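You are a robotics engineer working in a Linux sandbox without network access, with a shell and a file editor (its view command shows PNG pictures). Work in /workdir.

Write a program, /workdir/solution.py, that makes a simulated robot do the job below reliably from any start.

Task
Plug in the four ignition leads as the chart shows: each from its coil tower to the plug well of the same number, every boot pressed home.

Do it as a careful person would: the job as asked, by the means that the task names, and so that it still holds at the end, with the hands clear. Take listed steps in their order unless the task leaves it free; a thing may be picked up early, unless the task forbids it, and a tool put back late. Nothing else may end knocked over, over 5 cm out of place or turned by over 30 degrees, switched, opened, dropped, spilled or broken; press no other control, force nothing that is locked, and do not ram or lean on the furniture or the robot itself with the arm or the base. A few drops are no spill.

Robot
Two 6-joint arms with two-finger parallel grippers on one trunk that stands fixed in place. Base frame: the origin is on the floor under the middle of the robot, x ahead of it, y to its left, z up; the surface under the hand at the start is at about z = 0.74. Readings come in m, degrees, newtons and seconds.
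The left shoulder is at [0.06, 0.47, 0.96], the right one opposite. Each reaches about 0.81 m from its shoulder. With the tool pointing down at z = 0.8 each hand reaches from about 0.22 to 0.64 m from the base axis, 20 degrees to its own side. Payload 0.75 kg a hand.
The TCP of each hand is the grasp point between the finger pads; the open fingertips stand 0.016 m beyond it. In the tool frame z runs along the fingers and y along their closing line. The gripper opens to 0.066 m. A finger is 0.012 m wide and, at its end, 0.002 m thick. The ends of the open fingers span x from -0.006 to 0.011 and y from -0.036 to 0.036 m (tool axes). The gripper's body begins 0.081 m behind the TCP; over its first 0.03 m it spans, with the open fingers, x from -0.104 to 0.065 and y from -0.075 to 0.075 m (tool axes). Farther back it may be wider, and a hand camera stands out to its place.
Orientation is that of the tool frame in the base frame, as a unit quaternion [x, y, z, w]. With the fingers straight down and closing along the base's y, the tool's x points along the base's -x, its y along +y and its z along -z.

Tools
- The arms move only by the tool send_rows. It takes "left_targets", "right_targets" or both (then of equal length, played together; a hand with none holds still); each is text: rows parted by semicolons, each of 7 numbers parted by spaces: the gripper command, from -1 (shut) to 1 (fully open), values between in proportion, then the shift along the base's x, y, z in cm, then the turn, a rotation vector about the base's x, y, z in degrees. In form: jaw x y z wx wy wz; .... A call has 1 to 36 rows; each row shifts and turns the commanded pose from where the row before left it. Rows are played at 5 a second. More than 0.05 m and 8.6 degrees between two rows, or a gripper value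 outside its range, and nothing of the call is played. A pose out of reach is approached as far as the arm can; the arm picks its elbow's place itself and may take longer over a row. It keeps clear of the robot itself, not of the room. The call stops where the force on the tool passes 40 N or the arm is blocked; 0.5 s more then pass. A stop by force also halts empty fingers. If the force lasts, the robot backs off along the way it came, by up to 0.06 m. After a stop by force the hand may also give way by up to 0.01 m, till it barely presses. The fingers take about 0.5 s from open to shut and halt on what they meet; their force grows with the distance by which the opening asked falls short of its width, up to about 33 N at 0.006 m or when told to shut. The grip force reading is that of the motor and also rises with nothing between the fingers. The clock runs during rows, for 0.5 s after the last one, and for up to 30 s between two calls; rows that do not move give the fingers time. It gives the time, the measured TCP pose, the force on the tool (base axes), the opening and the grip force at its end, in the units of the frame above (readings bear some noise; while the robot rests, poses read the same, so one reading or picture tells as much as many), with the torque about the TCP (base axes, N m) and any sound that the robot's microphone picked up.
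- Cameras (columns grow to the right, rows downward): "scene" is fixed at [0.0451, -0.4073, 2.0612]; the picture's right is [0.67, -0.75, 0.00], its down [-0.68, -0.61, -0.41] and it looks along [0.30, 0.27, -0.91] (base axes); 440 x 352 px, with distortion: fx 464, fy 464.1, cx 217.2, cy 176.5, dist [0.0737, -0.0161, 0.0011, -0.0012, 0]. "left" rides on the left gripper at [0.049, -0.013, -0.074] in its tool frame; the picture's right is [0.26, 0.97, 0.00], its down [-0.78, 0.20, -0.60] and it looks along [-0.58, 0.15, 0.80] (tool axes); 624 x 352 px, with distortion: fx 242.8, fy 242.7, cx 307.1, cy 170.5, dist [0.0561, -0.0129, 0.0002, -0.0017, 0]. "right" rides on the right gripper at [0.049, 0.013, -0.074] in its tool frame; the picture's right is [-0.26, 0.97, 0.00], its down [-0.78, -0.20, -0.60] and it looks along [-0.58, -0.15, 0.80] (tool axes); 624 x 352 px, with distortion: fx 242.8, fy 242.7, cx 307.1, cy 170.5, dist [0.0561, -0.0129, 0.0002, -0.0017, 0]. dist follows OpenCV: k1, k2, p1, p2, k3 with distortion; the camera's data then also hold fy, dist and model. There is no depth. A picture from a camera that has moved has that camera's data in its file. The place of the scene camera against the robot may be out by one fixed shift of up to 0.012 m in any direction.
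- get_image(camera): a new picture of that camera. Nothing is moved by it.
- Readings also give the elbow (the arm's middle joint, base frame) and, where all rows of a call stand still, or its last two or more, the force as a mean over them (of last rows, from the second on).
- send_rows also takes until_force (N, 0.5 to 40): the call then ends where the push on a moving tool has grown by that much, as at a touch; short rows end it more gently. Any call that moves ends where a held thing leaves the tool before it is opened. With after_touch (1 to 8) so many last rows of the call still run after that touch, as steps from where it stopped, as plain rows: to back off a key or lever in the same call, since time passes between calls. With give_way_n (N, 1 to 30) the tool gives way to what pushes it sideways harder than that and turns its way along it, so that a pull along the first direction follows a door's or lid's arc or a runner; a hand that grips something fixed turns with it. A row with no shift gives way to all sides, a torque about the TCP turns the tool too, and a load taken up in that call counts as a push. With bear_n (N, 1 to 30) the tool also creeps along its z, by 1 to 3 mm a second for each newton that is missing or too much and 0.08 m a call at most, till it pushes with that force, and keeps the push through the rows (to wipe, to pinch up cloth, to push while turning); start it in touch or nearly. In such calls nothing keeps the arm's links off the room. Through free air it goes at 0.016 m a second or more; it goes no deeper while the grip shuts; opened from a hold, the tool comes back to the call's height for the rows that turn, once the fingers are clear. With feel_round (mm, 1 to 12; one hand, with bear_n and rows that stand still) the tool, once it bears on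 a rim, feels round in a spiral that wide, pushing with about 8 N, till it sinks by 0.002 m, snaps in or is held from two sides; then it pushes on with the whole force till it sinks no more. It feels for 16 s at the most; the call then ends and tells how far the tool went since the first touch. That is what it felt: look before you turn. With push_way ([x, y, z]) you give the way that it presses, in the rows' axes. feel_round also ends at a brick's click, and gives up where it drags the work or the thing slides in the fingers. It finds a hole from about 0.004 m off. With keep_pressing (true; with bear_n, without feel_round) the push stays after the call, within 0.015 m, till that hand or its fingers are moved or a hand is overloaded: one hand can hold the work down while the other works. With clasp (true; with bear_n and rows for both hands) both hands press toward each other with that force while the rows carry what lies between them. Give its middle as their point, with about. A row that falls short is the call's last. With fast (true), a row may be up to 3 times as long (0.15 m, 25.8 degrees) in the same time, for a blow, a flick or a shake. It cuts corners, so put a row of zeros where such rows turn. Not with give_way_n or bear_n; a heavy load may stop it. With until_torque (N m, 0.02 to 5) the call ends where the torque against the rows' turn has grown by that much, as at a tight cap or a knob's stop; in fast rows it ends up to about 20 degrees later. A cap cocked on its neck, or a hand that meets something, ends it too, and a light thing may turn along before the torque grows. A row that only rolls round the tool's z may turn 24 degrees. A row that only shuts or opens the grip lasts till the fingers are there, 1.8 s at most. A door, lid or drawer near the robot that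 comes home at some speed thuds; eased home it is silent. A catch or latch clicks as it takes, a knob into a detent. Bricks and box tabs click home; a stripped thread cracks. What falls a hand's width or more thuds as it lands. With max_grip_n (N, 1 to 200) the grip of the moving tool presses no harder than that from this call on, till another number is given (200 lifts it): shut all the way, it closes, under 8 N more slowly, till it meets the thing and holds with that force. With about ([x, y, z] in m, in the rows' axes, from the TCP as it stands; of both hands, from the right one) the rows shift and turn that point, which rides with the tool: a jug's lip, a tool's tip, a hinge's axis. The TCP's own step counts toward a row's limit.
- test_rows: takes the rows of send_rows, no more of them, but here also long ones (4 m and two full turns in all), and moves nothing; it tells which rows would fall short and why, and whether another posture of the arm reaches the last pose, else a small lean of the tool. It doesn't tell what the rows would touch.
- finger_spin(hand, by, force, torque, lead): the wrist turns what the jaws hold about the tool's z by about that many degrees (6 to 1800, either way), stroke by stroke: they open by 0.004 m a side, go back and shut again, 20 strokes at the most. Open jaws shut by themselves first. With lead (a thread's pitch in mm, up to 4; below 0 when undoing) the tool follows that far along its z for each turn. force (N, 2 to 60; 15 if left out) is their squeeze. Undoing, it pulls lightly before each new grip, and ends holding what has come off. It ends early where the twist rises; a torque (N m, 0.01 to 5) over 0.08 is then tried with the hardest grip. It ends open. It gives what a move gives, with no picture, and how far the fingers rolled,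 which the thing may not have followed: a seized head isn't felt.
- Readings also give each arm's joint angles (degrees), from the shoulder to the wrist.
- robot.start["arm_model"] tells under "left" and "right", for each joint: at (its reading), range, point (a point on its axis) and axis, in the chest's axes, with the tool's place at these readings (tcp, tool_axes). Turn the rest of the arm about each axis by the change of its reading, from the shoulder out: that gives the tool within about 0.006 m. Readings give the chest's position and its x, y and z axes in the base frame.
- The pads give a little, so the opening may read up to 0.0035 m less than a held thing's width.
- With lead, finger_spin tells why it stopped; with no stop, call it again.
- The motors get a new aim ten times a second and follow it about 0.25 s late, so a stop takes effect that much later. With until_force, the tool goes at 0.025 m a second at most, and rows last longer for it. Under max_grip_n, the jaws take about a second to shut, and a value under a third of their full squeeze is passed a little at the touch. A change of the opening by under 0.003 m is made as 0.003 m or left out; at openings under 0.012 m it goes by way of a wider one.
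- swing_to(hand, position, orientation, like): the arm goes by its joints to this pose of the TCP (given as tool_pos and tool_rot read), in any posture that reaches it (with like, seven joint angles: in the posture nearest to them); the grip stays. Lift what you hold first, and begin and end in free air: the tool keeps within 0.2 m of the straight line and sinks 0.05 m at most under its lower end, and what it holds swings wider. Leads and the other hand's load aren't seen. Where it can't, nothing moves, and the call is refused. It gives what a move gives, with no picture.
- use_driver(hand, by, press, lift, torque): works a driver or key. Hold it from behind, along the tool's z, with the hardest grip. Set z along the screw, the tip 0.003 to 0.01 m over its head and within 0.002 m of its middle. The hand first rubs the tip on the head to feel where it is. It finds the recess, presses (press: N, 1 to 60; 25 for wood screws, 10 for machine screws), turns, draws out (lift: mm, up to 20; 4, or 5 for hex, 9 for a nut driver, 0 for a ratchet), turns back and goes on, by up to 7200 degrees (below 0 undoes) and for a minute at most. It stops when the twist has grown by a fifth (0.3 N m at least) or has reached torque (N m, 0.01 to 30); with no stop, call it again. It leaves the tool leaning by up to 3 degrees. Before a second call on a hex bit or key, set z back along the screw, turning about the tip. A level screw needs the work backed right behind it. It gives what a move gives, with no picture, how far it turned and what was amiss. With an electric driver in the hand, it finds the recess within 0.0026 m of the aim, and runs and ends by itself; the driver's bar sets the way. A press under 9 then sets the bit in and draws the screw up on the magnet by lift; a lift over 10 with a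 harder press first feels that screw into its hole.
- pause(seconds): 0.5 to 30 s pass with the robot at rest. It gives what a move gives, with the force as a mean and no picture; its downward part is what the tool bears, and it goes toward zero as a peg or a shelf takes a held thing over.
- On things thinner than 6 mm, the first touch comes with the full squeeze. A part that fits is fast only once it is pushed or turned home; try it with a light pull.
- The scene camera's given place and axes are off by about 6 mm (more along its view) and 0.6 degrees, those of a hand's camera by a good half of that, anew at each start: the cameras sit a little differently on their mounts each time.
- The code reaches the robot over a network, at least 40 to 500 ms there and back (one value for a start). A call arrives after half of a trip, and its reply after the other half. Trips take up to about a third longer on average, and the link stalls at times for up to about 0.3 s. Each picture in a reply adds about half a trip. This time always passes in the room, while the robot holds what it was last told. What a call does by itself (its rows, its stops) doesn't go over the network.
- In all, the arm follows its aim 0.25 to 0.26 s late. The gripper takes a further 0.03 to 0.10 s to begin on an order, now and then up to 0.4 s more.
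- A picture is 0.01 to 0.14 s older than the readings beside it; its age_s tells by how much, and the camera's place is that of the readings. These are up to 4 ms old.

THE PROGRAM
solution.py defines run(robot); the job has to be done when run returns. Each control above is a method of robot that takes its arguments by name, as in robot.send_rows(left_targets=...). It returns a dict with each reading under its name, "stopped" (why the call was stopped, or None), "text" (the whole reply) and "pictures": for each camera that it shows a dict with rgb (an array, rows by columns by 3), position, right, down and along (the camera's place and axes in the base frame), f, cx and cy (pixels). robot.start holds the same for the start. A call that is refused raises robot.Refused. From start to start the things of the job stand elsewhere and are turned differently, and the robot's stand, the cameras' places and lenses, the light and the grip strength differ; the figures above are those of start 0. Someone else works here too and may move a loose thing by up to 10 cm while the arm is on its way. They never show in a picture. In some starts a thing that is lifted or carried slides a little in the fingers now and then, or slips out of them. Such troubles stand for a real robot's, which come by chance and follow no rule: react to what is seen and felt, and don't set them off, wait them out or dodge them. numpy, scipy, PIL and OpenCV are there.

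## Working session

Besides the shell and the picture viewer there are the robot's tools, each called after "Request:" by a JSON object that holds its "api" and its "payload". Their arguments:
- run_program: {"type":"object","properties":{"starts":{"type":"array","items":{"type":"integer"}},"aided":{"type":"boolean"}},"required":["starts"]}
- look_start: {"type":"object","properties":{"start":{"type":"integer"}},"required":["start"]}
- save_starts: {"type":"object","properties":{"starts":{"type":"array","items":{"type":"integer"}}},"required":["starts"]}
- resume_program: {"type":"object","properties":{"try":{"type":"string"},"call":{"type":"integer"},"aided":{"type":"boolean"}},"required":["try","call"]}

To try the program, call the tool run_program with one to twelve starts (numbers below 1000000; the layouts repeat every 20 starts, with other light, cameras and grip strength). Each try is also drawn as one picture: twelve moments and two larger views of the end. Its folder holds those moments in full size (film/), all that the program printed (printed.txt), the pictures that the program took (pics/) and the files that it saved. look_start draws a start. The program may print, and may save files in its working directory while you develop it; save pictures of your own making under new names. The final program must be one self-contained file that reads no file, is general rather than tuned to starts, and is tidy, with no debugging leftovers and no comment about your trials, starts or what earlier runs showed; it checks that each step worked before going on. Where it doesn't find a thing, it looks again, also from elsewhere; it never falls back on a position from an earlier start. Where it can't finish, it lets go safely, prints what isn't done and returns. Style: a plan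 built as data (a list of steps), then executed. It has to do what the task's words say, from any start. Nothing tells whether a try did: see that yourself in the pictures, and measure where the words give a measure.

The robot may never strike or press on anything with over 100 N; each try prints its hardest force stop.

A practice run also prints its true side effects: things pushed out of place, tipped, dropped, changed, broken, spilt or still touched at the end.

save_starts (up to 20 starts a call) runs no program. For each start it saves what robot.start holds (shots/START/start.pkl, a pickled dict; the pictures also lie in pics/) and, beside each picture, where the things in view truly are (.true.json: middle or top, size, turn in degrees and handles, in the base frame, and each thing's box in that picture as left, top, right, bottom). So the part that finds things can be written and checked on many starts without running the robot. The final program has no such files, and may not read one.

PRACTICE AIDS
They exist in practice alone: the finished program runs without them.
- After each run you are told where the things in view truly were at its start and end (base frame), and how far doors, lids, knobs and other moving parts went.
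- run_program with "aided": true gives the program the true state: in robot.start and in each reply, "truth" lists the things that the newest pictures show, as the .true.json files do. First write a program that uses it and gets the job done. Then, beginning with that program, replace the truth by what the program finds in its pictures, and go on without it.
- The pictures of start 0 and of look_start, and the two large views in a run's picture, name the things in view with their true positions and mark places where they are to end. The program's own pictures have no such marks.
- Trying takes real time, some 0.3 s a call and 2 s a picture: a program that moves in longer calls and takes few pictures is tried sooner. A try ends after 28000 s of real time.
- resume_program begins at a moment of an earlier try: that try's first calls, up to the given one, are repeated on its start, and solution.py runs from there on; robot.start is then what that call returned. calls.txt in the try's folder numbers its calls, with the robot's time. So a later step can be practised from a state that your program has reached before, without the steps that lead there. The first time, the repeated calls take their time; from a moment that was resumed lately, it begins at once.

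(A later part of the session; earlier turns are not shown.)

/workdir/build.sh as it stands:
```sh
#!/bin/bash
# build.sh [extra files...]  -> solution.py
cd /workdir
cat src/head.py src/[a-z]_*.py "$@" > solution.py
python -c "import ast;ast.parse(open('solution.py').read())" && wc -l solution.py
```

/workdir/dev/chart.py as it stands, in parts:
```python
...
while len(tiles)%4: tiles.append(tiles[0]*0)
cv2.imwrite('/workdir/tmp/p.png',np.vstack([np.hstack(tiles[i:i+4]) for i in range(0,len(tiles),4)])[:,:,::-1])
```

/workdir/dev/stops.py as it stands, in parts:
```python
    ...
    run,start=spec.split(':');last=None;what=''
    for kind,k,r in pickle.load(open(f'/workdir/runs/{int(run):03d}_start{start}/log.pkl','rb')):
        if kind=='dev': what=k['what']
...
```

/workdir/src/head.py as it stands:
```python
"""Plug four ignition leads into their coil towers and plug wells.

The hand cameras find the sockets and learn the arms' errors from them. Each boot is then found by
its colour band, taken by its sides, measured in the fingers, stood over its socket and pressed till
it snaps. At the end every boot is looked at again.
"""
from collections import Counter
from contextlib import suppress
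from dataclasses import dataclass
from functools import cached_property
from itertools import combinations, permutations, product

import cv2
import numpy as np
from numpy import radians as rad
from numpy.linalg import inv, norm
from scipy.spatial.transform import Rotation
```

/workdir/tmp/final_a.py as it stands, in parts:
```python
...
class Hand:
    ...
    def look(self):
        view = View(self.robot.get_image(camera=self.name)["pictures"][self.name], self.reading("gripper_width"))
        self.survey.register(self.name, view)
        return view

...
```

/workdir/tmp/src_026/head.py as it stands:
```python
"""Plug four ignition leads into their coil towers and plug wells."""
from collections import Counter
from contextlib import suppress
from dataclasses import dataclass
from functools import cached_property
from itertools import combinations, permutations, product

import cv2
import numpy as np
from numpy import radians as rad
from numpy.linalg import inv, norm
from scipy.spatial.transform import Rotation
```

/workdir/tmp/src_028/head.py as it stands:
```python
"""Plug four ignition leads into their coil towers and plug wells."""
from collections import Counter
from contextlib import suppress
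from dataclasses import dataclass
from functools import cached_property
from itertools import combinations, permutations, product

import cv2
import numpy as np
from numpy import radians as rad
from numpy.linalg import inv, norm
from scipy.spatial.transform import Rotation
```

```bash
cd /workdir && cat > dev/raw.py <<'EOF'
# raw.py RUN START n1,n2.. : pictures of a run without a log, by call number
import sys,glob,cv2,numpy as np
ims=[]
for spec in sys.argv[1:]:
    run,start,ns=spec.split(':');d=f'/workdir/runs/{int(run):03d}_start{start}'
    calls=[int(l.split()[0]) for l in open(d+'/calls.txt') if 'get_image' in l]
    files=[f for f in sorted(glob.glob(d+'/pics/*.png')) if '/000_' not in f]
    for n in ns.split(','):
        i=max(k for k,c in enumerate(calls) if c<=int(n)) if int(n)>0 else len(calls)+int(n)
        im=cv2.imread(files[i]);cv2.putText(im,f'{start}:{calls[i]}',(4,16),0,.55,(255,0,255),2);ims.append(im)
    print(len(calls),len(files))
while len(ims)%2: ims.append(ims[0]*0)
cv2.imwrite('/workdir/tmp/p.png',np.vstack([np.hstack(ims[i:i+2]) for i in range(0,len(ims),2)]))
EOF
python dev/raw.py 29:27763:94,101,113,122,134,142,154,170
```

```text
112 112
```

View /workdir/tmp/p.png

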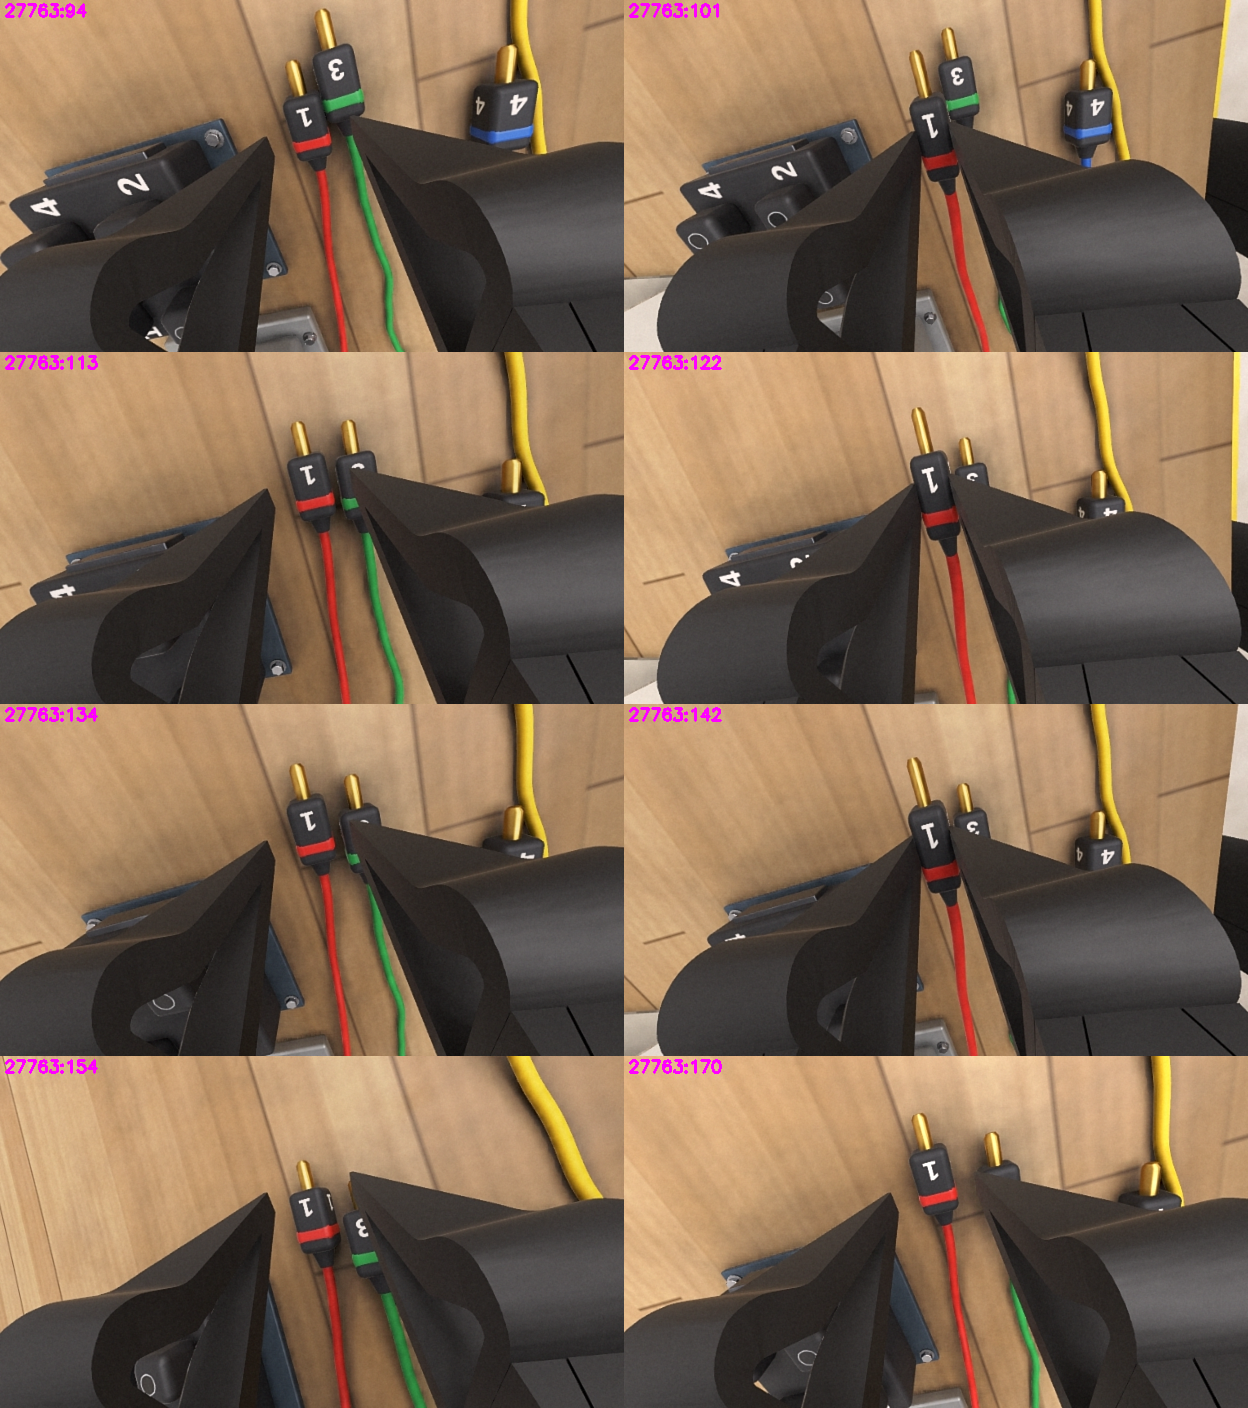

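```bash
cd /workdir && python dev/raw.py 29:55448:-4,-3,-2,-1 && ./build.sh dev/rec.py
```

```text
91 91
1429 solution.py
```

View /workdir/tmp/p.png

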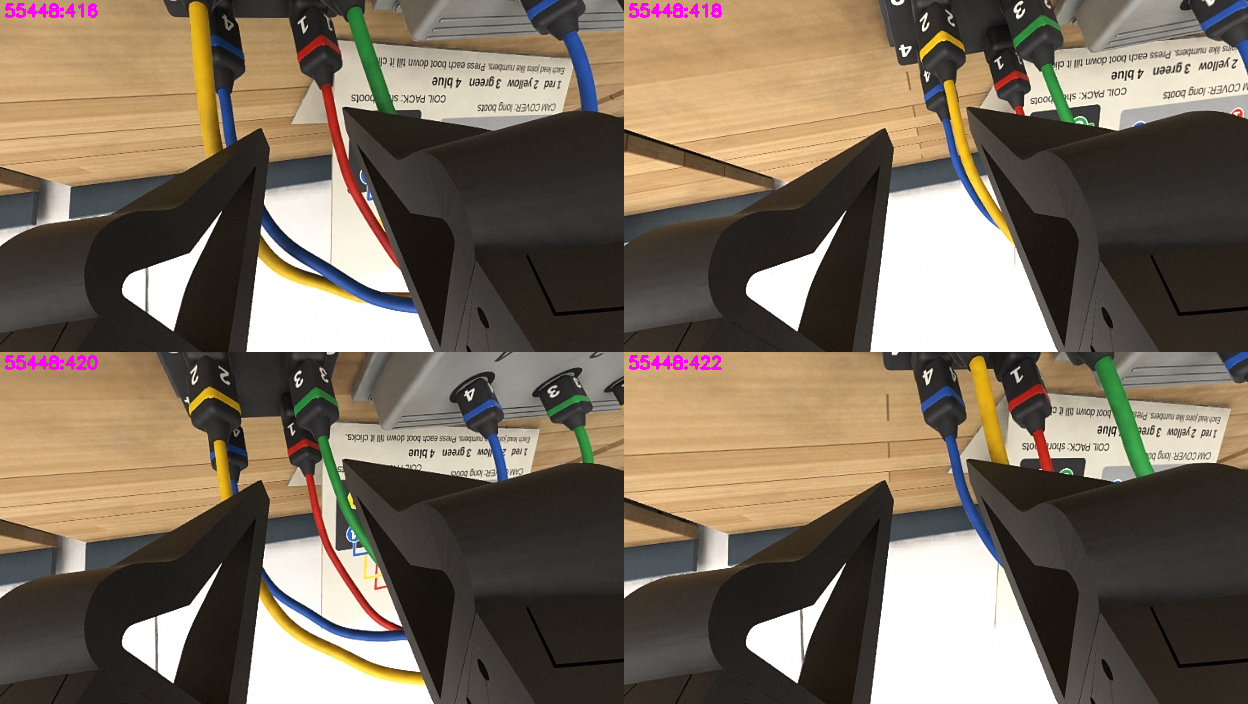

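Request:
{"api": "run_program", "payload": {"starts": [27763,37669,65584]}}

```text
start 27763: the program ran to its end; ended at 712 s after 447 calls; force stops 1, the hardest at 40 N; side effects: none; picture: runs/030_start27763/film.png
truly, at the start (base frame, m): red ignition lead middle [0.415, 0.048, 0.744]; red long boot middle [0.403, 0.389, 0.75], turned -89.0 degrees; red short boot middle [0.426, -0.281, 0.75], turned 93.0 degrees; yellow ignition lead middle [0.277, -0.088, 0.744]; yellow long boot middle [0.266, 0.233, 0.75], turned -87.0 degrees; yellow short boot middle [0.307, -0.396, 0.75], turned 126.0 degrees; green ignition lead middle [0.38, -0.041, 0.745]; green long boot middle [0.379, 0.2, 0.75], turned -91.0 degrees; green short boot middle [0.381, -0.27, 0.75], turned -100.0 degrees; blue ignition lead middle [0.31, -0.014, 0.745]; blue long boot middle [0.314, 0.212, 0.75], turned -93.0 degrees; blue short boot middle [0.301, -0.228, 0.75], turned 78.0 degrees
truly, at the end (base frame, m): red ignition lead middle [0.538, 0.025, 0.957]; red long boot middle [0.515, 0.235, 0.805], turned -5.0 degrees; red short boot middle [0.539, -0.175, 0.821], turned 94.0 degrees; yellow ignition lead middle [0.513, -0.051, 0.952]; yellow long boot middle [0.515, 0.147, 0.805], turned -11.0 degrees; yellow short boot middle [0.491, -0.233, 0.821], turned 140.0 degrees; green ignition lead middle [0.517, -0.061, 0.93]; green long boot middle [0.515, 0.059, 0.805], turned -10.0 degrees; green short boot middle [0.491, -0.175, 0.821], turned 144.0 degrees; blue ignition lead middle [0.526, -0.132, 0.927]; blue long boot middle [0.515, -0.029, 0.805], turned -15.0 degrees; blue short boot middle [0.539, -0.233, 0.821], turned 139.0 degrees
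Trouble: the short boot 1 (red) is not held as it should be.
Trouble: the fingers missed the short boot 1 (red).

start 37669: the program ran to its end; ended at 620 s after 428 calls; force stops 0; side effects: none; picture: runs/030_start37669/film.png
truly, at the start (base frame, m): red ignition lead middle [0.413, -0.008, 0.744]; red long boot middle [0.412, 0.333, 0.75], turned -91.0 degrees; red short boot middle [0.415, -0.338, 0.75], turned 91.0 degrees; yellow ignition lead middle [0.273, -0.091, 0.744]; yellow long boot middle [0.269, 0.23, 0.75], turned -85.0 degrees; yellow short boot middle [0.277, -0.401, 0.75], turned -136.0 degrees; green ignition lead middle [0.377, 0.1, 0.745]; green long boot middle [0.372, 0.341, 0.75], turned -89.0 degrees; green short boot middle [0.383, -0.129, 0.75], turned -99.0 degrees; blue ignition lead middle [0.316, 0.032, 0.745]; blue long boot middle [0.309, 0.258, 0.75], turned -91.0 degrees; blue short boot middle [0.322, -0.182, 0.75], turned 86.0 degrees
truly, at the end (base frame, m): red ignition lead middle [0.545, 0.022, 0.955]; red long boot middle [0.515, 0.235, 0.805], turned -9.0 degrees; red short boot middle [0.539, -0.175, 0.821], turned 90.0 degrees; yellow ignition lead middle [0.513, -0.05, 0.952]; yellow long boot middle [0.515, 0.147, 0.806], turned -9.0 degrees; yellow short boot middle [0.491, -0.233, 0.821], turned 140.0 degrees; green ignition lead middle [0.519, -0.057, 0.93]; green long boot middle [0.515, 0.059, 0.805], turned -9.0 degrees; green short boot middle [0.491, -0.175, 0.821], turned -125.0 degrees; blue ignition lead middle [0.528, -0.131, 0.927]; blue long boot middle [0.515, -0.029, 0.805], turned -19.0 degrees; blue short boot middle [0.539, -0.233, 0.821], turned 140.0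 degrees

start 65584: the program ran to its end; ended at 534 s after 446 calls; force stops 0; side effects: none; picture: runs/030_start65584/film.png
truly, at the start (base frame, m): red ignition lead middle [0.392, -0.124, 0.744]; red long boot middle [0.395, 0.217, 0.75], turned -92.0 degrees; red short boot middle [0.388, -0.453, 0.75], turned 86.0 degrees; yellow ignition lead middle [0.301, -0.069, 0.744]; yellow long boot middle [0.296, 0.252, 0.75], turned -85.0 degrees; yellow short boot middle [0.307, -0.378, 0.75], turned -136.0 degrees; green ignition lead middle [0.449, -0.062, 0.745]; green long boot middle [0.463, 0.178, 0.75], turned -94.0 degrees; green short boot middle [0.435, -0.291, 0.75], turned -103.0 degrees; blue ignition lead middle [0.352, -0.06, 0.745]; blue long boot middle [0.342, 0.166, 0.75], turned -91.0 degrees; blue short boot middle [0.362, -0.274, 0.75], turned 86.0 degrees
truly, at the end (base frame, m): red ignition lead middle [0.594, -0.077, 0.957]; red long boot middle [0.565, 0.135, 0.805], turned -9.0 degrees; red short boot middle [0.589, -0.275, 0.821], turned 136.0 degrees; yellow ignition lead middle [0.567, -0.15, 0.951]; yellow long boot middle [0.565, 0.047, 0.805], turned -9.0 degrees; yellow short boot middle [0.541, -0.333, 0.821], turned 136.0 degrees; green ignition lead middle [0.567, -0.16, 0.93]; green long boot middle [0.565, -0.041, 0.805], turned -35.0 degrees; green short boot middle [0.541, -0.275, 0.821], turned -134.0 degrees; blue ignition lead middle [0.578, -0.231, 0.927]; blue long boot middle [0.565, -0.129, 0.805], turned -10.0 degrees; blue short boot middle [0.589, -0.333, 0.821], turned 136.0 degrees
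```

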